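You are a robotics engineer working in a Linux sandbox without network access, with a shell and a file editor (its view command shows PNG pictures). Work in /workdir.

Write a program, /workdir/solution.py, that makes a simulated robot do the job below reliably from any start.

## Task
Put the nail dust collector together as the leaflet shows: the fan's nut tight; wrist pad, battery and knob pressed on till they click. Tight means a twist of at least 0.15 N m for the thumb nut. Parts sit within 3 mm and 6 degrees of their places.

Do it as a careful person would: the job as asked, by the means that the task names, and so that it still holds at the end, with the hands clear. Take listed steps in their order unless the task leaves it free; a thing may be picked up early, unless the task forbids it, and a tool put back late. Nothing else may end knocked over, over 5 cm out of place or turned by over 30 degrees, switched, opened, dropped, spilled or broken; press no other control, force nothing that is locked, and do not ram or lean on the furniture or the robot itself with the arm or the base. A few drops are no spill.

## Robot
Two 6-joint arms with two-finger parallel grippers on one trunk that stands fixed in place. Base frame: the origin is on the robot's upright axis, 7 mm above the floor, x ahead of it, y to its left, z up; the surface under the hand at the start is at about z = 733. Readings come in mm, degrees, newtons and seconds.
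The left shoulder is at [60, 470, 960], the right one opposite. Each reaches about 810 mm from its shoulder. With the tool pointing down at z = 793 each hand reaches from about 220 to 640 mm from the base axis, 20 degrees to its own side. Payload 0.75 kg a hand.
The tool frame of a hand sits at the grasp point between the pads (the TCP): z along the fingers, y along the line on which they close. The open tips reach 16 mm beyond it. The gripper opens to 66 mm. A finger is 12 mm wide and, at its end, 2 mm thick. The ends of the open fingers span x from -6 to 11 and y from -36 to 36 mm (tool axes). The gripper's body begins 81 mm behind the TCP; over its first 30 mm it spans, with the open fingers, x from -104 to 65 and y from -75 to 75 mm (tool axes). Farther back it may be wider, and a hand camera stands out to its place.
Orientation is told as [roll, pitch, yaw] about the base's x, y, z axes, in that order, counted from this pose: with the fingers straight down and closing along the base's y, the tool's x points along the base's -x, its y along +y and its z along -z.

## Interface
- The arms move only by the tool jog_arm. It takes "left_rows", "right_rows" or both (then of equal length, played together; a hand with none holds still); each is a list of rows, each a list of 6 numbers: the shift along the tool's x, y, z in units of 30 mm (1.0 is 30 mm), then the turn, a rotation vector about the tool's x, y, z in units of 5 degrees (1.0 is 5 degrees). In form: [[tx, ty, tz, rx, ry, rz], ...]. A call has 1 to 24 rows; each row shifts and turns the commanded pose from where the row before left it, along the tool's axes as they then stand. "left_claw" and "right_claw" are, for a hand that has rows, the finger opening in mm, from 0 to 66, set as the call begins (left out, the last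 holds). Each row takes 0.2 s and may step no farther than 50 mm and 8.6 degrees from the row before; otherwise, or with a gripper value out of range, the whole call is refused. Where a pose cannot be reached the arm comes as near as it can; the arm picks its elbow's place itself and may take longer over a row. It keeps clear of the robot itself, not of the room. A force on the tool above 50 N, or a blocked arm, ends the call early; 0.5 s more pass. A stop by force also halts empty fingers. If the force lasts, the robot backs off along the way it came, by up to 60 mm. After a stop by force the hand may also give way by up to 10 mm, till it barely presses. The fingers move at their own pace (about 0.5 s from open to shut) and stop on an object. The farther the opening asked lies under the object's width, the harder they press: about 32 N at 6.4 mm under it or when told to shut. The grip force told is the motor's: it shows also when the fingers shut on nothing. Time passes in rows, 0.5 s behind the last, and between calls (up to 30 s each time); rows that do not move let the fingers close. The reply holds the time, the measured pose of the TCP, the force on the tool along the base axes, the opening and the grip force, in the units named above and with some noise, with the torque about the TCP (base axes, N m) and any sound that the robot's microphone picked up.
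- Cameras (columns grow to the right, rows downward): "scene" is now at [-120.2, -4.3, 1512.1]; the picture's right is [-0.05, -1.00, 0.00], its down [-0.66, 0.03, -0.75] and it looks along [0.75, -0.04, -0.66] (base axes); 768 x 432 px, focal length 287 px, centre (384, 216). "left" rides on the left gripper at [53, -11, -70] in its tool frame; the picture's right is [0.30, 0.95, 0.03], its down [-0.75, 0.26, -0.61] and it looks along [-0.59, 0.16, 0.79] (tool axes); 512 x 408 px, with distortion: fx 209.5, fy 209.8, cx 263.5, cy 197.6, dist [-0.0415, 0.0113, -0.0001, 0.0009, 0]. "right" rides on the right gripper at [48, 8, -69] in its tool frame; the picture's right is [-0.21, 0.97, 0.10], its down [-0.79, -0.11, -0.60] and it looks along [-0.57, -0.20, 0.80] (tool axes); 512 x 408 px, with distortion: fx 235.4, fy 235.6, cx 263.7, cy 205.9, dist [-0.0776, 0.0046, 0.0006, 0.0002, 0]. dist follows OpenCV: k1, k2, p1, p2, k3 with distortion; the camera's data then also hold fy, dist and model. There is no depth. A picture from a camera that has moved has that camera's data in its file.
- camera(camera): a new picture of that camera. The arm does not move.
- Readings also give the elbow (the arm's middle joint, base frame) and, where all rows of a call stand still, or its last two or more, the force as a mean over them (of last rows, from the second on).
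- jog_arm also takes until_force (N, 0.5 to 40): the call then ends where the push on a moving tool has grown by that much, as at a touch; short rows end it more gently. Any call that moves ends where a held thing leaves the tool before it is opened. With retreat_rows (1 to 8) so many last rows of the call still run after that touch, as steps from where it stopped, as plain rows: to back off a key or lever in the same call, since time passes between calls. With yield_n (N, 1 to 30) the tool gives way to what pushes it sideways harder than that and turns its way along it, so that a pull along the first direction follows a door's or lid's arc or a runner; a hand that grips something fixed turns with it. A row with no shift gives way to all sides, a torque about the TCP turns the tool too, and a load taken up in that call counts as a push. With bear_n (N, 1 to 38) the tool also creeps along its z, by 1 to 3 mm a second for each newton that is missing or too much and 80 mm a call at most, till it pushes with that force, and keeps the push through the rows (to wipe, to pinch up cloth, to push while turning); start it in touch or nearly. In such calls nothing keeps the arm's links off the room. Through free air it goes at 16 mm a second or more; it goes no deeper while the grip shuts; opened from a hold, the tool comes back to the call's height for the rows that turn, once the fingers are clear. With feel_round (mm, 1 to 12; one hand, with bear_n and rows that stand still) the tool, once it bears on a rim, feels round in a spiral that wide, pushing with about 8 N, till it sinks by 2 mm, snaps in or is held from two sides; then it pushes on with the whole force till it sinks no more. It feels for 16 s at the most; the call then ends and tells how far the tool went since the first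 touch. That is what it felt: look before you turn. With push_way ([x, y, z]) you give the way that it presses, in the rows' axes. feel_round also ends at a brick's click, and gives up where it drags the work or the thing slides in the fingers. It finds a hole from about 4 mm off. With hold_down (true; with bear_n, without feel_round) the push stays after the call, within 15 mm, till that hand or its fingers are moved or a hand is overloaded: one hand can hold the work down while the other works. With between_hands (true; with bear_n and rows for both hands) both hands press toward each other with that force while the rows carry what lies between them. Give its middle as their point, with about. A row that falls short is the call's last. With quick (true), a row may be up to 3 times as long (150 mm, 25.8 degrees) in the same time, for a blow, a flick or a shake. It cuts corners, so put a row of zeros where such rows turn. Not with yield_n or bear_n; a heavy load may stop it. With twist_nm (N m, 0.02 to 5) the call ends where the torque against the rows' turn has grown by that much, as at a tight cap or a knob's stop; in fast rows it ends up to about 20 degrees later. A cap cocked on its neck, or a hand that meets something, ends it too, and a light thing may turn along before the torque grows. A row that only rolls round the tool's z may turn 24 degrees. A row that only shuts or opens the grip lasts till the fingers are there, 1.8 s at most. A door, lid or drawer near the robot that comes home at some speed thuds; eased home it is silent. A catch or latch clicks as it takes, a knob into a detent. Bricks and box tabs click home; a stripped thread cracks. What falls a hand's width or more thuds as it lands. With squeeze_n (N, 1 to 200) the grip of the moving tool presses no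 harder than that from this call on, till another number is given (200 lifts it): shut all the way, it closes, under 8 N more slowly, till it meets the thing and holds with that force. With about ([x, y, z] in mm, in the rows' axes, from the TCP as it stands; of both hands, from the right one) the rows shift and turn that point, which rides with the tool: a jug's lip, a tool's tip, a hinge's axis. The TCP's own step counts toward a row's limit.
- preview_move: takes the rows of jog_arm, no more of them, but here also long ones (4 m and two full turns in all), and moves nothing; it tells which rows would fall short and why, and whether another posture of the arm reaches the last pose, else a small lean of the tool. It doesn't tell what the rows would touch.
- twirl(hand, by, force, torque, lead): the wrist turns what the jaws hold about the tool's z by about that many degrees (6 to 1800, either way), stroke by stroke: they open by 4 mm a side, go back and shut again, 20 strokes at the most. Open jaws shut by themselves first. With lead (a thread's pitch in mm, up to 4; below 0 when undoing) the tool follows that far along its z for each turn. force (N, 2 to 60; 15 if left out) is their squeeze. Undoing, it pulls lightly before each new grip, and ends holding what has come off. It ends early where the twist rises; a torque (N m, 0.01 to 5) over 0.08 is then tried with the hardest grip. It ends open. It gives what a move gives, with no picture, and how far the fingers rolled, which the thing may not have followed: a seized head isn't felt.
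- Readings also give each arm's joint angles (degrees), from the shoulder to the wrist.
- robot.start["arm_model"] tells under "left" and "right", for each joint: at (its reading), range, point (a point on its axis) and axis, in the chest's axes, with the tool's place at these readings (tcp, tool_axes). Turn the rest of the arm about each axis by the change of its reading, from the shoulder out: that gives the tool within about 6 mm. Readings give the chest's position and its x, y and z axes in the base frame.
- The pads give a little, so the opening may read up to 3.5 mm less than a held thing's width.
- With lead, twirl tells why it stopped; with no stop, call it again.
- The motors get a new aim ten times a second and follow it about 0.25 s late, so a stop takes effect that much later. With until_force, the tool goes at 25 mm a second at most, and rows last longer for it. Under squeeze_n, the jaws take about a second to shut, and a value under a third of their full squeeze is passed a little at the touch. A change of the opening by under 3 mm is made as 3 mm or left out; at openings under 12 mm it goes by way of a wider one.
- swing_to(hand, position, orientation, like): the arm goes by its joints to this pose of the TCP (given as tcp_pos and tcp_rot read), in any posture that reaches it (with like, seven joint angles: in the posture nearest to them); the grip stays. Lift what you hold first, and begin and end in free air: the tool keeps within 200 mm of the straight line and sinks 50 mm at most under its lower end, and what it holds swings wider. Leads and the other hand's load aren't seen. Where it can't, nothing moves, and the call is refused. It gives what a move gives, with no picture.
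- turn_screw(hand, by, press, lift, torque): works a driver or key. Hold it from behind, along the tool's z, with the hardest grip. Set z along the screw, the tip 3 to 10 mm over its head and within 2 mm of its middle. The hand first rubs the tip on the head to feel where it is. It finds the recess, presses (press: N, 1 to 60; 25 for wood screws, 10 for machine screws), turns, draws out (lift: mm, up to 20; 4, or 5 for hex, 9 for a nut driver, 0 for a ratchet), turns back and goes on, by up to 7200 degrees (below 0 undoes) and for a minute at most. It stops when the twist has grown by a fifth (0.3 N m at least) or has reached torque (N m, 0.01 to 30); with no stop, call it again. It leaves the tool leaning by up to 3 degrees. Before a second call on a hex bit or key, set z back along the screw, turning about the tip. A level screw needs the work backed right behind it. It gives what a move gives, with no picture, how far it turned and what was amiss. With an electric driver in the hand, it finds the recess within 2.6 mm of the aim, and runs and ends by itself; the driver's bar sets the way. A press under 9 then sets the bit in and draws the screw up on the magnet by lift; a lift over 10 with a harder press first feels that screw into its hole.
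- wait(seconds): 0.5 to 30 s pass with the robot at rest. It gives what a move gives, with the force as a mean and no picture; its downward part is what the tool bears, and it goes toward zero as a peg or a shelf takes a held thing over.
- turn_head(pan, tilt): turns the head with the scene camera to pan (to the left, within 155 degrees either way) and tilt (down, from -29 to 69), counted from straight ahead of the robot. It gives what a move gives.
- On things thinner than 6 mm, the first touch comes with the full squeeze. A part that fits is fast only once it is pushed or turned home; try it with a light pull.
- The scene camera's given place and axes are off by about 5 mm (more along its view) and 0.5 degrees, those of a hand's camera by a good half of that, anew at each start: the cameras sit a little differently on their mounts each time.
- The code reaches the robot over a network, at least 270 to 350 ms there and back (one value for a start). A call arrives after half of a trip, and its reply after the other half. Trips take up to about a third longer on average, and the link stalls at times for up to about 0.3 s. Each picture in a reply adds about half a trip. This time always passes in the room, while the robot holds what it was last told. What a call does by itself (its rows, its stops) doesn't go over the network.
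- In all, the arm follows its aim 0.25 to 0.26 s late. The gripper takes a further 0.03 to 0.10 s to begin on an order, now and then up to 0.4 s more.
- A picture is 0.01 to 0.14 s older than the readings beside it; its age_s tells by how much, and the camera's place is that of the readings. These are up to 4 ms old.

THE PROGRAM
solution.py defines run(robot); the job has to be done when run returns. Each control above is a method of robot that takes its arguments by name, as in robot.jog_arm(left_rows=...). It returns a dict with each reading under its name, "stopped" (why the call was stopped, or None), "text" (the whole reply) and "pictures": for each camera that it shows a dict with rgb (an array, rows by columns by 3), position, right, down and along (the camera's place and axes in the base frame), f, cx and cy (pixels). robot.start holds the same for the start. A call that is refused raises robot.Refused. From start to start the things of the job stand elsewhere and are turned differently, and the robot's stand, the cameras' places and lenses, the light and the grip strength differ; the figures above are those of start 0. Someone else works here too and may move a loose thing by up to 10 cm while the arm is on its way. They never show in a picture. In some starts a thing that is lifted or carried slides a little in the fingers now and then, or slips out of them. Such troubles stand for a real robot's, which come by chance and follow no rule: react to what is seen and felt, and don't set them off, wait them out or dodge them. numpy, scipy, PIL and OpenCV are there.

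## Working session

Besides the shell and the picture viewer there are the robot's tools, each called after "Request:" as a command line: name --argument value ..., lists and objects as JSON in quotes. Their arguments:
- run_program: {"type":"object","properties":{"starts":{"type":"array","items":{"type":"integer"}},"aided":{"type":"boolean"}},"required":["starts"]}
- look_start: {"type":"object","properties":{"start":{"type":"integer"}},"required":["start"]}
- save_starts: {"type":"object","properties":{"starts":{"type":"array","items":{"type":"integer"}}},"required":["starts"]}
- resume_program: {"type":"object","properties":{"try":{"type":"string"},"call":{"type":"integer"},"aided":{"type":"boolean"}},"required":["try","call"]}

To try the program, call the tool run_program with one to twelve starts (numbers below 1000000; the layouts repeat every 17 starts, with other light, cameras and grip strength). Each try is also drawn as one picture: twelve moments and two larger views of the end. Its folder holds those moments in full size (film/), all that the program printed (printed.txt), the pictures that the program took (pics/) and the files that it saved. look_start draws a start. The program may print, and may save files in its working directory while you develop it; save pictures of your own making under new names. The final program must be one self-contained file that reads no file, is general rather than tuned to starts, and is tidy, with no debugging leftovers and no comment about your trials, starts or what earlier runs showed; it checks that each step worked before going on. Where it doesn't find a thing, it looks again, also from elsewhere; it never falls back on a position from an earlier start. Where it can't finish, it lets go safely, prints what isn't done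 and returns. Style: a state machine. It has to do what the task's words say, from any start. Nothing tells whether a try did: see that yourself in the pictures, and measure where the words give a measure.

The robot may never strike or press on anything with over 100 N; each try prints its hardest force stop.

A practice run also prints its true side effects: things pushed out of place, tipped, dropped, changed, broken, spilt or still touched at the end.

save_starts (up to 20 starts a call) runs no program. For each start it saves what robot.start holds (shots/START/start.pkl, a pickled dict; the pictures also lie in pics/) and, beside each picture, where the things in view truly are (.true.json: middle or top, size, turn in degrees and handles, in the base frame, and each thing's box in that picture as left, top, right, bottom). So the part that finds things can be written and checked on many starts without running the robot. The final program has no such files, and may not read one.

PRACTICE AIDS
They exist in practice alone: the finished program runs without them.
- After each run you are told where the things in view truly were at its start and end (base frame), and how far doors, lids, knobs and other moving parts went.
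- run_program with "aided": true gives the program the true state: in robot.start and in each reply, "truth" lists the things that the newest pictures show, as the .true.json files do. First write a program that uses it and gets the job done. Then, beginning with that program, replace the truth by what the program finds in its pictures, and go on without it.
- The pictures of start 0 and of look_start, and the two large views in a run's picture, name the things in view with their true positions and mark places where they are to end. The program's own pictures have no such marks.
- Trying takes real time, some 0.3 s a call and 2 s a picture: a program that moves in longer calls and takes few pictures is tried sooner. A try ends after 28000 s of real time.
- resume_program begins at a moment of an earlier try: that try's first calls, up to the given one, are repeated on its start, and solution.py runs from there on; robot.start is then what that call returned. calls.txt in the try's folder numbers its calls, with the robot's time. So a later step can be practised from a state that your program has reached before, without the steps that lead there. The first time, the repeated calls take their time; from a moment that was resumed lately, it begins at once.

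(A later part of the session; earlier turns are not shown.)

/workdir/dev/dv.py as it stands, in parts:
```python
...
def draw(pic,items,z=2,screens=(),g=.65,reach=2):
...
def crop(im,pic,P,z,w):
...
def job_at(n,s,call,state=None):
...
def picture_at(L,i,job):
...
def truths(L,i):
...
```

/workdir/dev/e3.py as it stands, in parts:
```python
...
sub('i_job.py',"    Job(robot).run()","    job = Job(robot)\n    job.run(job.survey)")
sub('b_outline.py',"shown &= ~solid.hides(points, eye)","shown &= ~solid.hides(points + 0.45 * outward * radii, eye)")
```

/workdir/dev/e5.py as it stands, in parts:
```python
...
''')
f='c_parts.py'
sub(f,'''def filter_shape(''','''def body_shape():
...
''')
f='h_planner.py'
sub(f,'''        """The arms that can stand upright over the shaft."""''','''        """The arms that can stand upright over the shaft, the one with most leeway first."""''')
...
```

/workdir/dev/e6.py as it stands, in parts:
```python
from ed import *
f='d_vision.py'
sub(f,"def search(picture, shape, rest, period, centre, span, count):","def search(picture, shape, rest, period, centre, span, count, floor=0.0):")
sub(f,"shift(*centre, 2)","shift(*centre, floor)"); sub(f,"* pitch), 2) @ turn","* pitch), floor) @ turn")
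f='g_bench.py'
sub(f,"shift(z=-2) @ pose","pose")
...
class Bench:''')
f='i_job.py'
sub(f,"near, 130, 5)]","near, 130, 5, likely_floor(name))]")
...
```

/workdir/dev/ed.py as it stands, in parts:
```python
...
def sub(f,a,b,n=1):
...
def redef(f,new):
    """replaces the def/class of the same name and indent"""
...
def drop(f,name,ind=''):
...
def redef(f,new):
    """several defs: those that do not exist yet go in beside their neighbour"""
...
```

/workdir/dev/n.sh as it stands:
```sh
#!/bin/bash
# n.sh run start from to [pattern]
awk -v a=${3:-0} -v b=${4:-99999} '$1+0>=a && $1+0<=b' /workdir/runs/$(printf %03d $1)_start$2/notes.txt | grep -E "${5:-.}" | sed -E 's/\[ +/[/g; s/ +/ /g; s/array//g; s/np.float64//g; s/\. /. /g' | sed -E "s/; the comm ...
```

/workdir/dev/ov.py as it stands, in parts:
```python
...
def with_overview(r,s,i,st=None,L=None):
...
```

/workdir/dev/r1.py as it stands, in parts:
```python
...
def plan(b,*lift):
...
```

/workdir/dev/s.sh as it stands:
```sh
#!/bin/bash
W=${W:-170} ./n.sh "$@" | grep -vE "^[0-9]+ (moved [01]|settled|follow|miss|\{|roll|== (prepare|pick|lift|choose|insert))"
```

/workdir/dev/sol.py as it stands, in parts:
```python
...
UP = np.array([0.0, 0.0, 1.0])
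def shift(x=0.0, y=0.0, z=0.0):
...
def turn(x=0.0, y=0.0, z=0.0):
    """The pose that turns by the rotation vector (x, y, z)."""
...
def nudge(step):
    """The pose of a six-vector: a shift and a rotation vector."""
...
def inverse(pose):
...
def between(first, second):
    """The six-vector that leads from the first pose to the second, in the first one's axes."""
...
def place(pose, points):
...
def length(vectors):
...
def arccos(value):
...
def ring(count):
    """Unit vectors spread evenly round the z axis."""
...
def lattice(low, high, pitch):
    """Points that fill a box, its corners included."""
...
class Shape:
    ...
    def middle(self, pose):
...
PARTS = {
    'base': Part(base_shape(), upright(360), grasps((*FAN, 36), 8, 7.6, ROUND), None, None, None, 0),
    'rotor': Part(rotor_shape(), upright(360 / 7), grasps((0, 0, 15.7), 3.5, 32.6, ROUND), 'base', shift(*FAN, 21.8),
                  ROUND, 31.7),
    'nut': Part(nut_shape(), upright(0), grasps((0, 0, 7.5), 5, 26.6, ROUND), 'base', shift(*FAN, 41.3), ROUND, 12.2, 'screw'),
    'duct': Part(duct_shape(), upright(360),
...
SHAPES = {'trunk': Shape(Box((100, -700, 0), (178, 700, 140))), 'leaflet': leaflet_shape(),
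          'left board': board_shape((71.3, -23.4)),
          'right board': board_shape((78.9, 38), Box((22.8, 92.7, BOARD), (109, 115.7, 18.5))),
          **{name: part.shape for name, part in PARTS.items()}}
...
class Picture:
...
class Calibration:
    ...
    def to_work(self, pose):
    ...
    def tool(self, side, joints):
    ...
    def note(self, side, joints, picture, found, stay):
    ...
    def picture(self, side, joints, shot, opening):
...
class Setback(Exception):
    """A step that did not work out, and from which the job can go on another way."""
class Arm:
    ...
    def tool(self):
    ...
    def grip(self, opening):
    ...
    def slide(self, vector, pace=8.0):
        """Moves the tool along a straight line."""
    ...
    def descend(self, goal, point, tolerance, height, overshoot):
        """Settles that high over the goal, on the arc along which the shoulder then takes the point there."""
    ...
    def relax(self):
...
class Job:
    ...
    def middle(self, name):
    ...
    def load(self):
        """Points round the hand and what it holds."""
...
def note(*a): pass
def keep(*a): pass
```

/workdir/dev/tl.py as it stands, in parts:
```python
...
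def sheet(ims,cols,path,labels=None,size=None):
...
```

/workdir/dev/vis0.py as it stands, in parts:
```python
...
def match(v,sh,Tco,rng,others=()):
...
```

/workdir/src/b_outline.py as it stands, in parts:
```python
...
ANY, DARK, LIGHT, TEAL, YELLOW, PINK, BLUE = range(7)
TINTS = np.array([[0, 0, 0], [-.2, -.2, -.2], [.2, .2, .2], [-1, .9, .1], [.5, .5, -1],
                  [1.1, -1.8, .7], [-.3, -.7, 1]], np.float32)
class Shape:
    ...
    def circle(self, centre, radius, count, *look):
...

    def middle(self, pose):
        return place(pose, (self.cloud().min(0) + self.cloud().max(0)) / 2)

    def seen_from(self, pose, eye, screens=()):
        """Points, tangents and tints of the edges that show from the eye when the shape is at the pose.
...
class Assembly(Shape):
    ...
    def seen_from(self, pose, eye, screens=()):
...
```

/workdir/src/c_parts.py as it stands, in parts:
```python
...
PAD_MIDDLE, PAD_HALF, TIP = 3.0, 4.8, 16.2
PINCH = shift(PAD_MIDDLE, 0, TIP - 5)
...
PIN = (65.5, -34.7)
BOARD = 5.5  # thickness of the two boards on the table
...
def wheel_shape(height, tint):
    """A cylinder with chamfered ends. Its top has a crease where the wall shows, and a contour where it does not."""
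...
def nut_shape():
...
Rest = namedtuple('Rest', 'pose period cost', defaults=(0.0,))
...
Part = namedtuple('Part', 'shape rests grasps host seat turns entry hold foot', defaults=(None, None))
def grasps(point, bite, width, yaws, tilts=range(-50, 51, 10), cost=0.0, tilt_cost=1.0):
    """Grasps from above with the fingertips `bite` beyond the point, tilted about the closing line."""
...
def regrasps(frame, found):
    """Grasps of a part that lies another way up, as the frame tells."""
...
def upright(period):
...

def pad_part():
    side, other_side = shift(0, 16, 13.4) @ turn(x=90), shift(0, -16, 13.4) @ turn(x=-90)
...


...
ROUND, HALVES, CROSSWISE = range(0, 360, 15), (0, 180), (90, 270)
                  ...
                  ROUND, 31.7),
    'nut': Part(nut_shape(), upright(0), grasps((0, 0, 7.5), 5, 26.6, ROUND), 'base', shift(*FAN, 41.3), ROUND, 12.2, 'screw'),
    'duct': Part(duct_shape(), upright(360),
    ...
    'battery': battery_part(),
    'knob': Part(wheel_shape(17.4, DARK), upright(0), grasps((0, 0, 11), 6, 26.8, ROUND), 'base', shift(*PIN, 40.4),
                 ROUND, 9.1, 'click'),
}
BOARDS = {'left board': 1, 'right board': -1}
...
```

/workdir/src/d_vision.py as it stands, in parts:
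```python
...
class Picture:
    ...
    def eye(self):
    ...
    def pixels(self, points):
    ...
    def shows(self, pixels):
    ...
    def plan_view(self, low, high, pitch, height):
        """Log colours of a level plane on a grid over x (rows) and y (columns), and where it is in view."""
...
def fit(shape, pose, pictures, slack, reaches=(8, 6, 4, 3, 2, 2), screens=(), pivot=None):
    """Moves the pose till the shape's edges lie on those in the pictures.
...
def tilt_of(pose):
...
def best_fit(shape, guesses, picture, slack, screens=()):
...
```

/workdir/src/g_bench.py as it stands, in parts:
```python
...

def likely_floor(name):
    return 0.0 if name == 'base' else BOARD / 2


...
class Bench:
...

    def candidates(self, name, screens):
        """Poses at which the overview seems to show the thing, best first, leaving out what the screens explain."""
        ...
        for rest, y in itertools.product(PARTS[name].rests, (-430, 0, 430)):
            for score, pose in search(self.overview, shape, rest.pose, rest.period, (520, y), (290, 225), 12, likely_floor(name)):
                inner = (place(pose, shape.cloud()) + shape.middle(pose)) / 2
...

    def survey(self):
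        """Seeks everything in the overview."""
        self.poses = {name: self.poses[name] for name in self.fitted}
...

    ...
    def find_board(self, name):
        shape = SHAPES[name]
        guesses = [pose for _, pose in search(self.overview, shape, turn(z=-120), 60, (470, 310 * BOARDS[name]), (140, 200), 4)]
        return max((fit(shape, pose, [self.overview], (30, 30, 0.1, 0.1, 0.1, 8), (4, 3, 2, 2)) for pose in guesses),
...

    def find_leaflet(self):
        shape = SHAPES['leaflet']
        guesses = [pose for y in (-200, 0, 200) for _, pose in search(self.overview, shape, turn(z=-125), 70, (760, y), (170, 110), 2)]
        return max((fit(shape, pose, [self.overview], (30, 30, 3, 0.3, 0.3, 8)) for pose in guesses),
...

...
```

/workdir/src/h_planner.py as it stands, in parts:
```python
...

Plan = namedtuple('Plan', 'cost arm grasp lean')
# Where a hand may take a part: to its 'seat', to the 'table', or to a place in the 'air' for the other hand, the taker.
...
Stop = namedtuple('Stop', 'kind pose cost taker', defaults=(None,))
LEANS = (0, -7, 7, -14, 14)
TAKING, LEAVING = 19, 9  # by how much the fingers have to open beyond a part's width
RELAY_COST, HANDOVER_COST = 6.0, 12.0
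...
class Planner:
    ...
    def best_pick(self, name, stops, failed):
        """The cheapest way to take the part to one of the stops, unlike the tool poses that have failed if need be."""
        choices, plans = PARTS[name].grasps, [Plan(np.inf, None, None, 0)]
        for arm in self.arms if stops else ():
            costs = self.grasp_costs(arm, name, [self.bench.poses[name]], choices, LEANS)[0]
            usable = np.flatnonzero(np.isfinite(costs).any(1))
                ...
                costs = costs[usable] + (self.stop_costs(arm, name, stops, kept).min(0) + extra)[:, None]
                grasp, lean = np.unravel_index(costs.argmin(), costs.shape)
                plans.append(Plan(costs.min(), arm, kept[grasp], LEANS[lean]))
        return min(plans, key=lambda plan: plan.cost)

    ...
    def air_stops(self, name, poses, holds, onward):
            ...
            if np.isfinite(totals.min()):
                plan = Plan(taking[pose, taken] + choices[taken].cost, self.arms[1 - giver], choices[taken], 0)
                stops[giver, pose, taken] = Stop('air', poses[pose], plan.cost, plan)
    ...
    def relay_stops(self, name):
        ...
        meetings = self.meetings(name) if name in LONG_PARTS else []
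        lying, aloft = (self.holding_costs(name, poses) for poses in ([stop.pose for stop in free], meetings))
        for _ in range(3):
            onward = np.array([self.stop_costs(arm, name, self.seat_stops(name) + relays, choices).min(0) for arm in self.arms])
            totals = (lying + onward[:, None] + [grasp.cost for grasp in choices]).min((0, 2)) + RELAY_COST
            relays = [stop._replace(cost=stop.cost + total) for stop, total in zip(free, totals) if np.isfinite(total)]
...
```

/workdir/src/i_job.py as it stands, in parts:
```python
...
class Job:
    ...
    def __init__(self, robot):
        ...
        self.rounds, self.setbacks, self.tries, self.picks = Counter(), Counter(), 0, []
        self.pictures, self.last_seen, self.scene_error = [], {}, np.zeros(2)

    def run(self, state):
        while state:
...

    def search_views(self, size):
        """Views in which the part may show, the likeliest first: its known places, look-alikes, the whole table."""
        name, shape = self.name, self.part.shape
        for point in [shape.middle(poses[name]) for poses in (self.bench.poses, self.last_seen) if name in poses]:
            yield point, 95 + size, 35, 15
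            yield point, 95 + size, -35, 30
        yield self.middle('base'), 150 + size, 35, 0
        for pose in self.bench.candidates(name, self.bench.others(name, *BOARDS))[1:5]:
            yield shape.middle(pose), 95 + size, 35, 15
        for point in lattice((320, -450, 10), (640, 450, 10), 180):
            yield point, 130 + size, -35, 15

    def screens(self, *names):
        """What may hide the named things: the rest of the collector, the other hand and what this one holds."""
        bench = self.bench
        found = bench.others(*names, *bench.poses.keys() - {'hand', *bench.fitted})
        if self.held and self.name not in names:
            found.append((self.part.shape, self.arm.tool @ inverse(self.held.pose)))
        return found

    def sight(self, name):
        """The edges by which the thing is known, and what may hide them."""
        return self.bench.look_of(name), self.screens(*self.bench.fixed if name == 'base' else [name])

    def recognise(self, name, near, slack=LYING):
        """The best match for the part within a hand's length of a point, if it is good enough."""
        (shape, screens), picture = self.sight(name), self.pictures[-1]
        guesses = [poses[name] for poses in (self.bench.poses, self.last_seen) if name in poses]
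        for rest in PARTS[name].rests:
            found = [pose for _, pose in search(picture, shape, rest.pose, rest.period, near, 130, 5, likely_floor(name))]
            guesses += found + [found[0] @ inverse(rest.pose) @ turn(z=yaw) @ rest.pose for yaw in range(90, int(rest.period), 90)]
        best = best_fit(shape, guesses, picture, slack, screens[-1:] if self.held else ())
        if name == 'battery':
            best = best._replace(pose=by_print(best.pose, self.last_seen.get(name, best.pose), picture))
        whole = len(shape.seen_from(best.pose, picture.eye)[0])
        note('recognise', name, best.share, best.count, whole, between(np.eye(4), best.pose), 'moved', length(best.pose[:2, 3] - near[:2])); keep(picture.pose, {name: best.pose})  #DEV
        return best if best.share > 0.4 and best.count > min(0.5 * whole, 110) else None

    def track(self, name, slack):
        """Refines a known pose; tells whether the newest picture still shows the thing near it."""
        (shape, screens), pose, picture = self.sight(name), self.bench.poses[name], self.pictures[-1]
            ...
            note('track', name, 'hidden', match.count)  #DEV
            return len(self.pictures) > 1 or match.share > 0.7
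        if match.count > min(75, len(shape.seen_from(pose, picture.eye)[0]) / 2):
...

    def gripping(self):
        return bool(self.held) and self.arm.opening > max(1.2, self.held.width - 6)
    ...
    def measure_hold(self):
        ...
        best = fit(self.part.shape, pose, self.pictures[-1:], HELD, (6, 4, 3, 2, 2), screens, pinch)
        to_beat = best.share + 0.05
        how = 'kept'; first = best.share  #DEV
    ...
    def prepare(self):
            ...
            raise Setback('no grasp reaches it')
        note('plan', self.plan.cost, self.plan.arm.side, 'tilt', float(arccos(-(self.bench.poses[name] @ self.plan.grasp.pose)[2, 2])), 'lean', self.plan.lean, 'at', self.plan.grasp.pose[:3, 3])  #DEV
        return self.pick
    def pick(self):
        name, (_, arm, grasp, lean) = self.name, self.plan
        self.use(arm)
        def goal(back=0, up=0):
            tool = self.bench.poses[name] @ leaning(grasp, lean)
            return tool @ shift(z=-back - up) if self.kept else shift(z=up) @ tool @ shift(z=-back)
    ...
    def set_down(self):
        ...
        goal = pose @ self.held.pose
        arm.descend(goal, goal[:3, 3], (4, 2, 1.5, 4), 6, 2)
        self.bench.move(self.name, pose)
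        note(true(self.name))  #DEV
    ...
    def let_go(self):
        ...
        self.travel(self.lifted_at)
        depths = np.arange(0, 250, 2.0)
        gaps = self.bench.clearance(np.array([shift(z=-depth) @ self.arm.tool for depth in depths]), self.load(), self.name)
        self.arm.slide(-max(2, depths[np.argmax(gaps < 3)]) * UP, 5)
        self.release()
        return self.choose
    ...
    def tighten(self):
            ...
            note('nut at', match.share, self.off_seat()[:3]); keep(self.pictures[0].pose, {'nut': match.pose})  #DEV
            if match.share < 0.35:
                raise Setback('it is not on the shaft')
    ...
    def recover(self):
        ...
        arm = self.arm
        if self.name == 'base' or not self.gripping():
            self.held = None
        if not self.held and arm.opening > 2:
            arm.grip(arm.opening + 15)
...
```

View /workdir/pics/a.png

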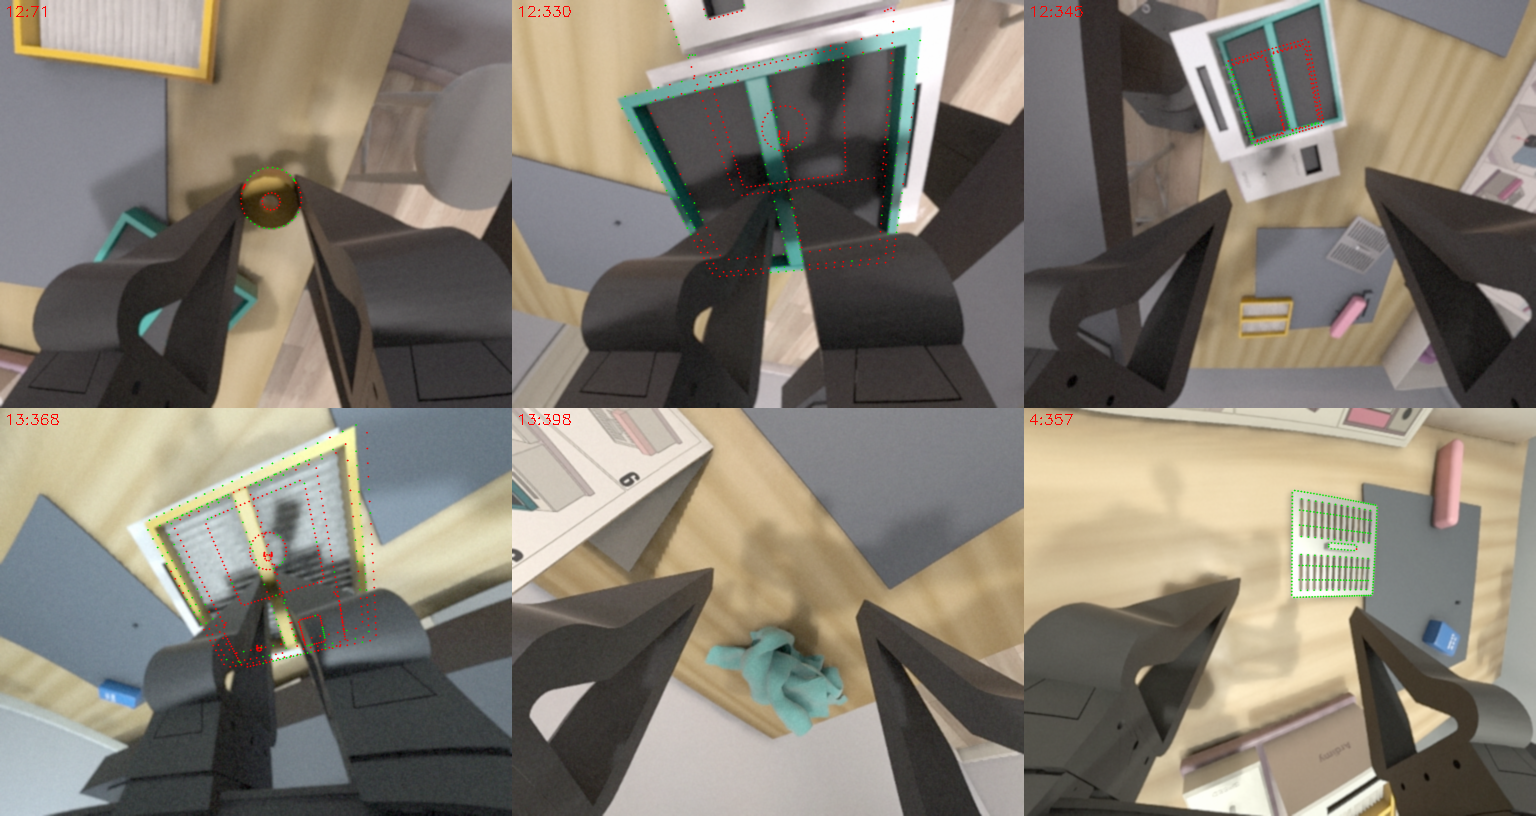

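```bash
cd /workdir/dev && ./s.sh 33 13 150 176 | grep -vE "near|host|track base"; ./s.sh 33 10 503 542 | grep -vE "near|host|track base"; cat > st.py <<'EOF'
"""st.py runs: share statistics of true and false matches, and hold tilt errors"""
from dv import *
import sys,re,collections
R=collections.defaultdict(list); H=collections.defaultdict(list)
for r in sys.argv[1:]:
  for d in sorted(glob.glob(f'/workdir/runs/{int(r):03d}_*')):
    s=d.split('start')[1]; L=load(int(r),s); job=job_at(int(r),s,9999)
    for l in open(d+'/notes.txt'):
        m=re.match(r'(\d+) recognise ([a-z ]+) ([\d.]+) (\d+)',l); h=re.match(r'(\d+) hold (kept|\(.*?\)) ([\d.]+) ([\d.]+)',l)
        if not(m or h): continue
        i=int((m or h)[1]); T=truths(L,i); M=L[i][2].get('marks',[])
        if m and i>30:
            n=m[2]; P=[p[n] for _,p in M if n in p][0]; e=length(SHAPES[n].middle(P)-job.calibration.to_work(shift(*T[n]['centre']))[:3,3]); R[n,e<15].append(float(m[3]))
        if h:
            n,P=list(M[0][1].items())[0]; a=arccos(P[2,2]); a=min(abs(a-T[n]['tilt']),abs(abs(90-a)-T[n]['tilt']),abs(90+a-T[n]['tilt'])) if n=='battery' else abs(a-T[n]['tilt']); H[n].append((a,f'{r}:{s}:{i}',float(h[4])))
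for n in PARTS: print(n,'true',np.percentile(R[n,True] or [0],[0,10,50]),'false',np.max(R[n,False] or [0]),'hold share',np.percentile([h[2] for h in H[n]] or [0],[0,10,50]),len(H[n]),[(round(a),w) for a,w,_ in H[n] if a>3])
EOF
python st.py 32 33
```

```text
157 down [0.2 0.6 8.1 1.4 -0.2 0.4] [-5.3 5.7 0.9] (T([-38.3, 10.7, 55.7]), -178.0, 0)
157 entered [0.2 0.6 8.1 1.4 -0.2 0.4] [-5.3 5.7 0.9] (T([-38.3, 10.7, 55.7]), -178.0, 0)
158 sink [0.2 -0.2 7.7 -0.2 0.2 0.5] [-2.9 3.9 16. ] (T([-38.3, 10.7, 55.7]), -179.0, 0)
159 hold kept 0.96 0.96 49 [0 0 0 0 0 -0.] w 25.80
159 sunk [0.3 -0.2 7.7 -0.2 0.2 0.5] (T([-38.3, 10.7, 55.7]), -179.0, 0)
160 in [0.1 -0.2 7.9 -0.1 0.2 0.6] (T([-38.3, 10.7, 55.7]), -179.0, 0)
162 == check nut left
164 check 0.84 69 [-0.1 0 8.5 0.1 -0.1 0 ] (T([-38.3, 10.7, 55.7]), -179.0, 0)
164 == tighten nut left
168 nut at 0.35 [0.4 0.1 6.4]
168 SETBACK it is not on the shaft
168 == recover nut right
174 == check nut right
176 check 0.75 69 [-1. -0.3 7.4 0 0 0 ] (T([-38.3, 10.7, 55.7]), -179.0, 0)
176 == tighten nut right
506 leant [19. 11.4 0 ] [-0.1 -0.6 0.8 1.2 -0.1 0.3] [-4.2 6.1 3. ]
507 entered [2.6 0.7 21.6 -7.7 7.1 -0.1] [-0.1 0 -0.2] (T([70 , 40.6, 72. ]), -2.0, 14)
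508 sink [0.9 0.2 20 0.1 -0.1 0.4] [-7.5 10.8 5.5] (T([65.1, 35.4, 71. ]), 0.0, 3)
509 hold kept 0.96 0.96 72 [0.1 -0.2 -0.1 0 0.1 0 ] w 21.60
509 sunk [1. 0.4 19.9 0.1 -0.2 0.4] (T([65.1, 35.4, 71. ]), 0.0, 3)
510 sink [1. 0.5 19.8 0.1 -0.2 0.4] [-2. 6.1 9.3] (T([65.1, 35.4, 71. ]), 0.0, 3)
511 hold kept 0.94 0.94 72 [0 0 0 0 0.1 0 ] w 21.60
512 push 6 [4.8 -4.8 5.6] [-0.4 1.2 -5.2] False
513 push 11 [1.2 -1.4 6.3] [-1.3 2.3 -11.8] False
514 push 16 [-3.1 5.1 18.9] [-0.7 1.5 -13.4] False
515 push 21 [-0.6 0 22.7] [-0.6 1.6 -13.6] False
516 push 26 [0.5 0.7 20.1] [-0.4 1.4 -18.7] True
517 in [2.2 3.7 0.2 2.6 -0.9 0.3] (T([65.7, 34.2, 51.7]), -1.0, 0)
519 == check battery left
521 check 0.93 88 [-1.6 0.2 3. -0.9 0.9 -0.5] (T([65.7, 34.2, 51.7]), -1.0, 0)
521 == press battery left
527 push 6 [-1.3 2.1 11.8] [0.1 0.2 -0.2] False
528 push 11 [1.8 -3.7 16.8] [0.2 0.3 -0.1] False
529 push 16 [4.7 -6.6 21.5] [0.3 0.5 -0.3] False
530 push 21 [-0.7 1.2 22. ] [0.3 0.5 -0.2] False
531 push 26 [1.2 -2.2 35.3] [0.5 0.5 -0.2] False
532 push 31 [3. -4.7 38.6] [0.5 0.7 -0.1] False
533 push 36 [4.6 -6.8 42.6] [0.5 0.7 0 ] False
534 push 36 [1.5 -3. 41.8] [0.5 0.8 0 ] False
535 push 36 [4.1 -5.5 41.2] [0.5 0.8 0 ] False
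536 SETBACK it does not click
536 == recover battery left
541 == check battery left
base true [0.66 0.79 0.93] false 0.59 hold share [0. 0. 0.] 0 []
rotor true [0.7  0.76 0.82] false 0 hold share [0.54 0.63 0.72] 55 []
nut true [0.71 0.76 0.85] false 0 hold share [0.23 0.56 0.77] 44 [(9, '32:5:100'), (5, '32:7:104'), (9, '33:12:69'), (10, '33:12:71'), (6, '33:12:82')]
duct true [0.85 0.86 0.87] false 0 hold share [0.58 0.64 0.81] 41 []
teal filter true [0.78 0.84 0.9 ] false 0.7 hold share [0.62 0.74 0.85] 43 []
yellow filter true [0.84 0.85 0.88] false 0.53 hold share [0.66 0.69 0.79] 38 [(3, '33:13:368')]
grille true [0.89 0.9  0.99] false 0 hold share [0.62 0.79 0.9 ] 24 []
pad true [0.47 0.49 0.83] false 0 hold share [0.61 0.68 0.89] 31 [(7, '32:1:434'), (7, '32:1:437'), (7, '32:1:440'), (5, '32:1:449'), (87, '32:7:488'), (80, '32:7:490'), (79, '32:7:495'), (80, '32:7:498'), (80, '32:7:506')]
battery true [0.87 0.88 0.96] false 0 hold share [0.68 0.74 0.9 ] 31 [(3, '33:10:494'), (4, '33:10:497'), (4, '33:10:500')]
knob true [0.8  0.81 0.88] false 0 hold share [0.75 0.76 0.84] 16 []
```

```bash
cd /workdir/dev && cat > t1.py <<'EOF'
from dv import *
out=[];lab=[]
for r,s,i in ((33,12,69),(33,12,82),(32,7,104),(32,5,100),(33,13,168),(33,13,159),(32,5,88),(33,12,66)):
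    L=load(r,s)
    while L[i][0]!='camera': i-=1
    S=L[i][2]['pictures'][L[i][1]['camera']]; M=[m for m in L[i][2].get('marks',[]) if 'nut' in m[1]]
    pic=Picture(S,M[-1][0]); T=M[-1][1]['nut']
    out.append(crop(draw(pic,[(SHAPES['nut'],T)],4,g=.5),pic,place(T,(0,0,6)),4,200)); lab.append(f'{r}:{s}:{i}')
sheet(out,4,'a.png',lab,(380,380))
EOF
python t1.py
```

```text
(no output)
```

View /workdir/pics/a.png

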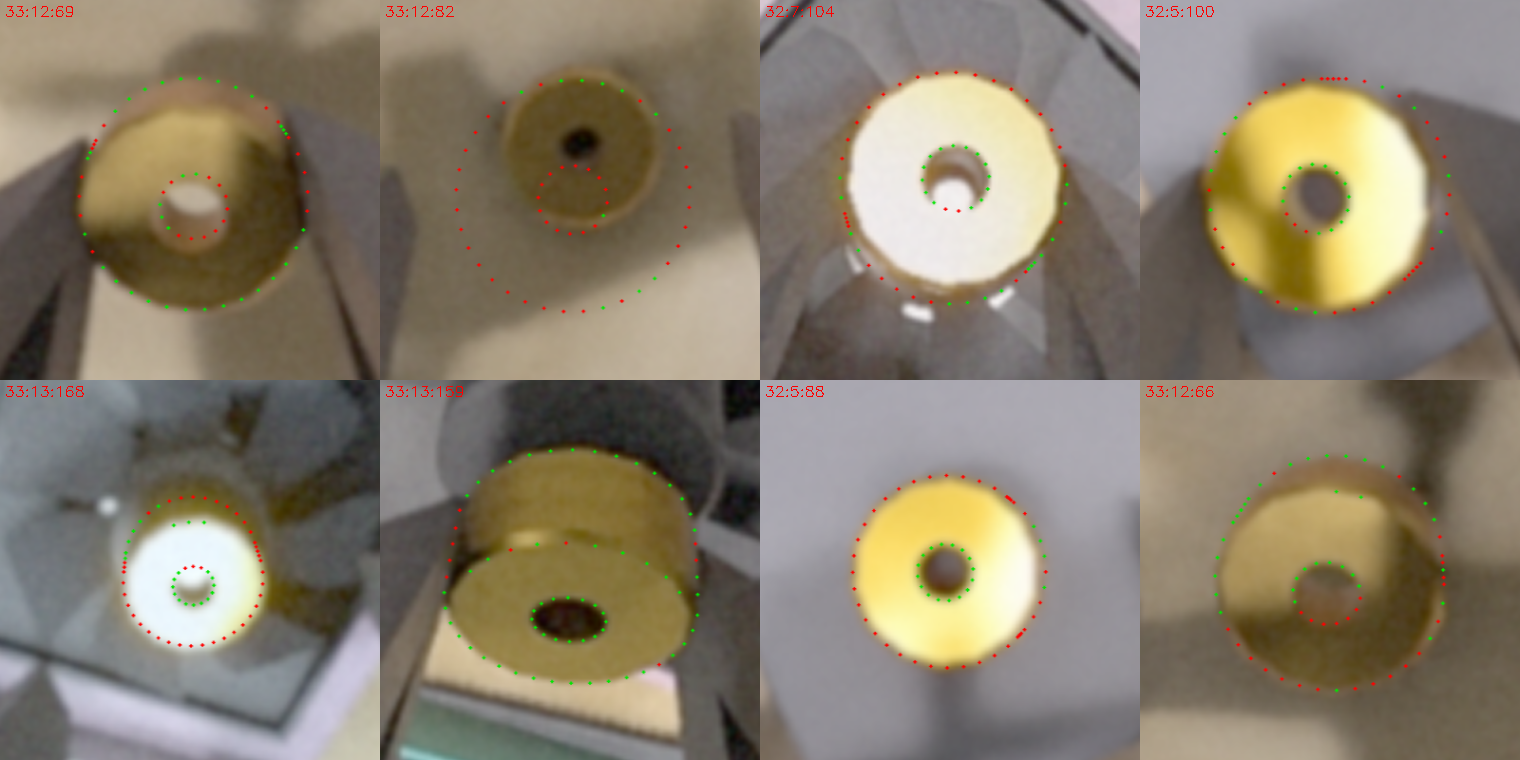

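```bash
cd /workdir/dev && cat > p.py <<'EOF'
from ed import *
sub('b_outline.py','[.5, .5, -1]','[.58, .58, -.92]')
f='d_vision.py'
redef(f,'''
def search(picture, shape, stances, centre, span, count, coarseness=1.0):
    """Likely poses (with scores, best first) of a shape within span of the centre.

    stances: pairs of a pose over the origin and the angle by which it may be turned about the vertical."""
    size = max(length(place(pose, shape.cloud())[:, :2]).max() for pose, _ in stances)
    far = length(picture.eye - [*centre[:2], 0]) / picture.focal[0]
    pitch = coarseness * max(0.7 * far, min(3.5, 1.0 + size / 50))
    centre, cells = np.array(centre[:2], float), (2 * np.ones(2) * span / pitch).astype(int) + 1
    rim = int((size + 25) / pitch)
    low = centre - (cells // 2 + rim) * pitch
    maps = EdgeMaps(picture, low, low + (cells + 2 * rim + 0.5) * pitch, pitch)
    poses = [turn(z=yaw) @ pose for pose, period in stances
             for yaw in np.linspace(0, period, int(math.radians(period) * size / pitch / 2.2) + 1, endpoint=False)]
    best, best_pose = np.full(cells, -1, np.float32), np.zeros(cells, int)
    for number, pose in enumerate(poses):
        points, tangents, tints = shape.seen_from(shift(*centre) @ pose, picture.eye)
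        chosen = np.linspace(0, len(points) - 1, min(len(points), 110)).astype(int)
        points, tangents, tints = points[chosen], tangents[chosen], tints[chosen]
        rays = (points - picture.eye) / (points - picture.eye)[:, 2:]
        heights = np.rint(points[:, 2:] / 10) * 10
        corners = np.clip(np.rint(((points + rays * (heights - points[:, 2:]))[:, :2] - centre) / pitch) + rim, 0, 2 * rim)
        tangents = tangents - rays * tangents[:, 2:]
        directions = np.rint(np.degrees(np.arctan2(tangents[:, 0], -tangents[:, 1])) / 20) % 18 * 20
        score = np.zeros(cells, np.float32)
        for row, column, *kind in np.c_[corners, heights, tints, directions].astype(int).tolist():
            score += maps.response(*kind)[row:row + cells[0], column:column + cells[1]]
        score /= max(len(points), 30)
        best_pose[score > best] = number
        best = np.maximum(best, score)
    found = []
    for _ in range(count):
        cell = np.unravel_index(best.argmax(), best.shape)
        found.append((float(best[cell]), shift(*(low + (np.array(cell) + rim) * pitch)) @ poses[best_pose[cell]]))
        cv2.circle(best, (int(cell[1]), int(cell[0])), int(max(12, size / 3) / pitch / len(stances)), -1, -1)
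    return found


def search_tumbled(picture, shape, rests, point, heights, screens):
    """The best fit of a shape that may lie at any tilt near the point, with its middle at about one of the heights."""
    tilts = np.vstack([np.zeros(3), ring(6) * 20, ring(12) * 40, ring(16) * 62][:4 if len(rests) == 1 else 3])
    slack, reaches, matches = (10, 10, 15, 10, 10, 10), (14, 11, 8, 6, 4, 3, 2, 2), []
    for rest, height in itertools.product(rests, heights):
        stances = [(shift(z=height) @ turn(*tilt) @ shift(*-shape.middle(rest.pose)) @ rest.pose, rest.period) for tilt in tilts]
        matches += [fit(shape, pose, [picture], slack, reaches, screens) for _, pose in search(picture, shape, stances, point, 100, 12, 1.7)]
    best = max(matches, key=merit)
    for step in np.random.default_rng(0).normal(0, (3, 3, 6, 6, 6, 5), (40, 6)):
        middle = shift(*shape.middle(best.pose))
        best = max(best, fit(shape, middle @ nudge(step) @ inverse(middle) @ best.pose, [picture], slack, reaches[1:], screens), key=merit)
    return best
''')
sub('b_outline.py','''    def middle(self, pose):
        return place(pose, (self.cloud().min(0) + self.cloud().max(0)) / 2)
''','''    def middle(self, pose):
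        cloud = self.cloud()
        return place(pose, (cloud.min(0) + cloud.max(0)) / 2)
''')
f='g_bench.py'
redef(f,'''
def lying(name, rest):
    """The stance of a part that may lie on the table or on a board."""
    return [(shift(z=0.0 if name == 'base' else BOARD / 2) @ rest.pose, rest.period)]


def likely_floor(name):
    pass
''')
drop(f,'likely_floor')
sub(f,"search(self.overview, shape, rest.pose, rest.period, (520, y), (290, 225), 12, likely_floor(name))","search(self.overview, shape, lying(name, rest), (520, y), (290, 225), 12)")
sub(f,"shape, turn(z=-120), 60, ","shape, [(turn(z=-120), 60)], ")
sub(f,"shape, turn(z=-125), 70, ","shape, [(turn(z=-125), 70)], ")
sub(f,'''    def survey(self):
''','''    def changes(self, earlier):
        """Points on the table or the collector where the overview differs from an earlier one."""
        new, old = (picture.plan_view(self.LOW, self.HIGH, self.PITCH, 10)[0] for picture in (self.overview, earlier))
        changed = opened(length(new - old - np.median(new - old, (0, 1))) > 0.3, 3) & (self.beyond < 190)
        points = []
        for cell in cv2.connectedComponentsWithStats(cv2.dilate(changed.astype(np.uint8), np.ones((5, 5))))[3][1:]:
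            ground = np.r_[self.LOW + self.PITCH * cell[::-1], 10]
            ray = np.linspace(ground + (self.overview.eye - ground) / 6, ground, 20)
            gaps = [SHAPES[name].distance(place(inverse(self.poses[name]), ray)) for name in self.fitted]
            points.append(ray[np.argmax(np.min([ray[:, 2], *gaps], 0) < 11)])
        return points

    def survey(self):
''')
f='c_parts.py'
sub(f,'''def pad_part():''','''def wheel_part(shape, height, bite, *seating):
    """The nut or the knob. Grasps from which the camera looks along its axis cost more, as its tilt does not show then."""
    top = shape.cloud()[:, 2].max()
    side, back = shift(-top / 2, 0, 13.3) @ turn(y=90), shift(z=top) @ turn(y=180)
    choices = (grasps((0, 0, height), bite, 26.7, ROUND, range(-60, 1, 10)) + grasps((0, 0, height), bite, 26.7, ROUND, range(15, 61, 15), 2)
               + regrasps(back, grasps((0, 0, height), bite, 26.7, ROUND, (-55, -40, 40, 55), tilt_cost=0)))
    return Part(shape, [Rest(np.eye(4), 0), Rest(side, 360, 3), Rest(back, 0, 3)], choices, *seating)


def pad_part():''')
sub(f,"""Part(nut_shape(), upright(0), grasps((0, 0, 7.5), 5, 26.6, ROUND), 'base',""","""wheel_part(nut_shape(), 7.5, 5, 'base',""")
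sub(f,"""Part(wheel_shape(17.4, DARK), upright(0), grasps((0, 0, 11), 6, 26.8, ROUND), 'base', shift(*PIN, 40.4),
                 ROUND,""","""wheel_part(wheel_shape(17.4, DARK), 11, 6, 'base', shift(*PIN, 40.4), ROUND,""")
f='h_planner.py'
sub(f,"'cost arm grasp lean'","'cost arm grasp skew'")
sub(f,"LEANS = (0, -7, 7, -14, 14)\n","""# By how much the closing line may be out of true, about the tool's x and z; the part turns as the fingers shut.
SQUARE = (0, 0)
SKEWS = tuple(itertools.product((0, -7, 7, -14, 14, -21, 21), (0, -15, 15, -30, 30)))
""")
redef(f,'''
def skewed(grasp, skew):
    lean, twist = skew
    return grasp.pose @ PINCH @ turn(z=twist) @ turn(x=lean) @ shift(z=-abs(lean) * grasp.width / 250) @ inverse(PINCH)


def leaning(grasp, lean):
    pass
''')
drop(f,'leaning')
redef(f,'''
    def grasp_costs(self, arm, name, poses, choices, skews=(SQUARE,), spare=5, play=TAKING):
        """Costs by pose of the part, grasp and skew."""
        costs = np.zeros((len(poses), len(choices), len(skews)))
        for width in {grasp.width for grasp in choices}:
            group = [i for i, grasp in enumerate(choices) if grasp.width == width]
            tools = np.reshape(poses, (-1, 1, 1, 4, 4)) @ np.array([[skewed(choices[i], skew) for skew in skews] for i in group])
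            costs[:, group] = self.tool_costs(arm, tools, open_for(choices[group[0]], play), name, spare=spare)
        return costs + np.square(skews) @ (1 / 50, 1 / 100)
''')
sub(f,"choices, LEANS)[0]","choices, SKEWS)[0]")
sub(f,"grasp, lean = np.unravel_index","grasp, skew = np.unravel_index")
sub(f,"LEANS[lean]","SKEWS[skew]")
sub(f,"Plan(np.inf, None, None, 0)","Plan(np.inf, None, None, SQUARE)")
sub(f,"choices[taken], 0)","choices[taken], SQUARE)")
sub(f,"lying, aloft =","resting, aloft ="); sub(f,"(lying + onward","(resting + onward")
f='i_job.py'
sub(f,"name, (_, arm, grasp, lean) = ","name, (_, arm, grasp, skew) = ")
sub(f,"leaning(grasp, lean)","skewed(grasp, skew)")
sub(f,"'lean', self.plan.lean","'skew', self.plan.skew")
redef(f,'''
    def search_views(self, size):
        """Views in which the part may show, the likeliest first, and whether it may have tumbled there."""
        name, bench, shape = self.name, self.bench, self.part.shape
        known = [shape.middle(poses[name]) for poses in (bench.poses, self.last_seen) if name in poses]
        yield from ((point, 95 + size, 35, 15, False) for point in known[:1])
        changes = sorted(bench.changes(self.before or bench.overview), key=lambda point: length(point - known[-1]) if known else 0)
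        for sideways, slant in ((35, 5), (-35, 35)):
            yield from ((point, 105 + size, sideways, slant, True) for point in changes[:3] + known[::-1])
        for pose in bench.candidates(name, bench.others(name, *BOARDS))[1:5]:
            yield shape.middle(pose), 95 + size, 35, 15, False
        for point in lattice((320, -450, 10), (640, 450, 10), 180):
            yield point, 130 + size, -35, 15, False

    def recognise(self, name, near, slack=LYING, tumbled=False):
        """The best match for the part within a hand's length of a point, if it is good enough."""
        (shape, screens), picture, rests = self.sight(name), self.pictures[-1], PARTS[name].rests
        guesses = [poses[name] for poses in (self.bench.poses, self.last_seen) if name in poses]
        for rest in rests:
            found = [pose for _, pose in search(picture, shape, lying(name, rest), near, 130, 5)]
            guesses += found + [found[0] @ inverse(rest.pose) @ turn(z=yaw) @ rest.pose for yaw in range(90, int(rest.period), 90)]
        best = best_fit(shape, guesses, picture, slack, screens)
        if tumbled and best.share < 0.8:
            top = max(self.middle(other)[2] for other in self.bench.fitted) * (length((near - self.middle('base'))[:2]) < 200)
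            heights = np.arange(10, min(2 * top, 95) + np.ptp(shape.cloud(), 0).max() / 2 + 25, 22)
            guesses = [best.pose, search_tumbled(picture, shape, rests, near, heights, screens).pose]
            best = best_fit(shape, guesses + (self.planner.seats(name)[:4] if name != 'base' else []), picture, slack, screens)
        if name == 'battery':
            best = best._replace(pose=by_print(best.pose, self.last_seen.get(name, best.pose), picture))
        whole = len(shape.seen_from(best.pose, picture.eye)[0])
        note('recognise', name, best.share, best.count, whole, between(np.eye(4), best.pose), 'moved', length(best.pose[:2, 3] - near[:2]), tumbled); keep(picture.pose, {name: best.pose})  #DEV
        return best if best.share > 0.55 and best.count > min(0.45 * whole, 110) else None

    def gripping(self):
        return bool(self.held) and max(1.2, self.held.width - 6) < self.arm.opening < 1.2 * self.held.width + 4

    def find(self):
        """Seeks the part with a hand camera, and measures it from two sides."""
        name, size = self.name, length(np.ptp(self.part.shape.cloud(), 0)[:2]) / 2
        for point, distance, sideways, slant, tumbled in self.search_views(size):
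            match = self.face(point, distance, sideways, slant) and self.recognise(name, point, LYING, tumbled)
            if match:
                self.bench.move(name, match.pose)
                if self.face(self.middle(name), 55 + size, -1.3 * sideways, 25, keeping=1) and self.track(name, LYING, hidden=False):
                    self.last_seen[name], self.before = self.bench.poses[name], self.bench.overview
                    self.track_neighbours()
                    return self.prepare if name == 'base' or not self.in_guide() else self.check
        raise Setback('not found')
'''.replace('    def gripping','    def gripping')) if 0 else None
new='''
    def search_views(self, size):
        """Views in which the part may show, the likeliest first, and whether it may have tumbled there."""
        name, bench, shape = self.name, self.bench, self.part.shape
        known = [shape.middle(poses[name]) for poses in (bench.poses, self.last_seen) if name in poses]
        yield from ((point, 95 + size, 35, 15, False) for point in known[:1])
        changes = sorted(bench.changes(self.before or bench.overview), key=lambda point: length(point - known[-1]) if known else 0)
        for sideways, slant in ((35, 5), (-35, 35)):
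            yield from ((point, 105 + size, sideways, slant, True) for point in changes[:3] + known[::-1])
        for pose in bench.candidates(name, bench.others(name, *BOARDS))[1:5]:
            yield shape.middle(pose), 95 + size, 35, 15, False
        for point in lattice((320, -450, 10), (640, 450, 10), 180):
            yield point, 130 + size, -35, 15, False
#
    def recognise(self, name, near, slack=LYING, tumbled=False):
        """The best match for the part within a hand's length of a point, if it is good enough."""
        (shape, screens), picture, rests = self.sight(name), self.pictures[-1], PARTS[name].rests
        guesses = [poses[name] for poses in (self.bench.poses, self.last_seen) if name in poses]
        for rest in rests:
            found = [pose for _, pose in search(picture, shape, lying(name, rest), near, 130, 5)]
            guesses += found + [found[0] @ inverse(rest.pose) @ turn(z=yaw) @ rest.pose for yaw in range(90, int(rest.period), 90)]
        best = best_fit(shape, guesses, picture, slack, screens)
        if tumbled and best.share < 0.8:
            top = self.bench.look_of('base').cloud()[:, 2].max() * (length((near - self.middle('base'))[:2]) < 200)
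            heights = np.arange(10, top + np.ptp(shape.cloud(), 0).max() / 2 + 10, 22)
            guesses = [best.pose, search_tumbled(picture, shape, rests, near, heights, screens).pose]
            best = best_fit(shape, guesses + (self.planner.seats(name)[:4] if name != 'base' else []), picture, slack, screens)
        if name == 'battery':
            best = best._replace(pose=by_print(best.pose, self.last_seen.get(name, best.pose), picture))
        whole = len(shape.seen_from(best.pose, picture.eye)[0])
        note('recognise', name, best.share, best.count, whole, between(np.eye(4), best.pose), 'moved', length(best.pose[:2, 3] - near[:2]), tumbled); keep(picture.pose, {name: best.pose})  #DEV
        return best if best.share > 0.55 and best.count > min(0.45 * whole, 110) else None
#
    def gripping(self):
        return bool(self.held) and max(1.2, self.held.width - 6) < self.arm.opening < 1.15 * self.held.width + 3
#
    def find(self):
        """Seeks the part with a hand camera, and measures it from two sides."""
        name, size = self.name, length(np.ptp(self.part.shape.cloud(), 0)[:2]) / 2
        for point, distance, sideways, slant, tumbled in self.search_views(size):
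            match = self.face(point, distance, sideways, slant) and self.recognise(name, point, LYING, tumbled)
            if match:
                self.bench.move(name, match.pose)
                if self.face(self.middle(name), 55 + size, -1.3 * sideways, 25, keeping=1) and self.track(name, LYING, False):
                    self.last_seen[name], self.before = self.bench.poses[name], self.bench.overview
                    self.track_neighbours()
                    return self.prepare if name == 'base' or not self.in_guide() else self.check
        raise Setback('not found')
#
    def release(self):
        self.last_seen[self.name] = self.arm.tool @ inverse(self.held.pose)
        opening, self.held = self.planner.opening(self.name, self.held, self.arm.tool, LEAVING), None
        self.arm.grip(opening)
        self.arm.slide(25 * UP - 25 * self.arm.tool[:3, 2], 12)
'''
for n in new.split('\n#\n'): redef(f,n)
sub(f,'''    def track(self, name, slack):
''','''    def track(self, name, slack, may_hide=True):
''')
sub(f,"return len(self.pictures) > 1 or match.share > 0.7","return may_hide and (len(self.pictures) > 1 or match.share > 0.7)")
sub(f,"to_beat = best.share + 0.05","to_beat = best.share + 0.03 + 5 / max(best.count, 20)")
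sub(f,'''        self.pictures, self.last_seen, self.scene_error = [], {}, np.zeros(2)
''','''        self.pictures, self.last_seen, self.scene_error = [], {}, np.zeros(2)
        self.before = None  # the overview from the time when a part was last found
''')
sub(f,"if match.share < 0.35:","if match.share < 0.2:")
sub(f,'''        if self.name == 'base' or not self.gripping():
            self.held = None
''','''        if self.held and (self.name == 'base' or not self.gripping()):
            self.last_seen[self.name], self.held = self.bench.fallen(self.name, arm.tool @ inverse(self.held.pose)), None
''')
sub(f,'''        depths = np.arange(0, 250, 2.0)
        gaps = self.bench.clearance(np.array([shift(z=-depth) @ self.arm.tool for depth in depths]), self.load(), self.name)
        self.arm.slide(-max(2, depths[np.argmax(gaps < 3)]) * UP, 5)
''','''        self.arm.slide(-max(2, self.bench.depth(self.arm.tool, self.load(), self.name)) * UP, 5)
''')
sub(f,"self.last_seen[self.name], self.held = self.bench.fallen(self.name, arm.tool @ inverse(self.held.pose)), None",
"""pose, self.held = arm.tool @ inverse(self.held.pose), None
            self.last_seen[self.name] = shift(z=-self.bench.depth(pose, self.part.shape.cloud(), self.name)) @ pose""")
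sub('g_bench.py','''    def candidates(''','''    def depth(self, frame, cloud, *ignored):
        """How far the cloud can sink before it meets something."""
        depths = np.arange(0, 400, 2.0)
        return depths[np.argmax(self.clearance(np.array([shift(z=-depth) @ frame for depth in depths]), cloud, *ignored) < 3)]

    def candidates(''')
sub(f,'''        arm.descend(goal, goal[:3, 3], (4, 2, 1.5, 4), 6, 2)
''','''        arm.descend(goal, goal[:3, 3], (4, 2, 1.5, 4), 6, 2 if place(goal, (0, 0, TIP))[2] - pose[2, 3] > 8 else -2)
        arm.relax()
''')
EOF
python p.py && python build.py && cat > t1.py <<'EOF'
from ov import *
from mk import marked
ims=[];lab=[]
for s,i0,i1,calls,n in ((12,309,335,(345,),'teal filter'),(13,348,375,(),'yellow filter')):
    L=load(33,s); old,_,_=with_overview(33,s,i0,L=L); job,_,_=with_overview(33,s,i1,'find',L=L); T=truths(L,i1)[n]; P=job.calibration.to_work(shift(*T['centre']))[:3,3]
    print(np.array(job.bench.changes(old.bench.overview)),P); k=0
    for i in range(i1+1,len(L)):
        if L[i][0]!='camera' or L[i][1]['camera']=='scene': continue
        pic=picture_at(L,i,job)
        if not pic.shows(pic.pixels(P)) or length(pic.eye-P)>330: continue
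        job.pictures=[pic]; t=time.time(); m=job.recognise(n,P+(15,-10,5),LYING,True)
        print(s,i,round(time.time()-t,1),m and (round(m.share,2),m.count,SHAPES[n].middle(m.pose)-P,round(tilt_of(m.pose)))); k+=1
        ims.append(draw(pic,[(SHAPES[n],m.pose)] if m else [],screens=job.screens(n))); lab.append(i)
        if k==4: break
sheet(ims,4,'a.png',lab,(400,320))
EOF
python t1.py
```

```text
[[ 361.56 -251.69   10.  ]
 [ 378.45  -18.18   69.4 ]] [356.64 -21.08  85.66]
12 345 9.6 (0.78, 276, array([ 2.53,  1.66, -1.07]), 20)
12 365 0.2 None
12 429 9.3 (0.88, 238, array([ 3.13,  1.29, -1.54]), 20)
12 431 8.5 (0.63, 164, array([-43.53,  -9.71, -20.42]), 25)
[[ 415.84 -369.43   10.  ]
 [ 397.88  -32.69   81.02]] [380.44 -33.31 104.07]
13 393 9.6 (0.93, 286, array([ 4.99,  4.52, -2.54]), 0)
13 402 9.1 (0.79, 124, array([60.92,  4.36, -6.36]), 41)
13 559 9.4 (0.94, 286, array([ 4.7 ,  4.87, -2.93]), 0)
13 568 8.5 (0.71, 119, array([ 17.36, -14.29, -29.06]), 48)
```

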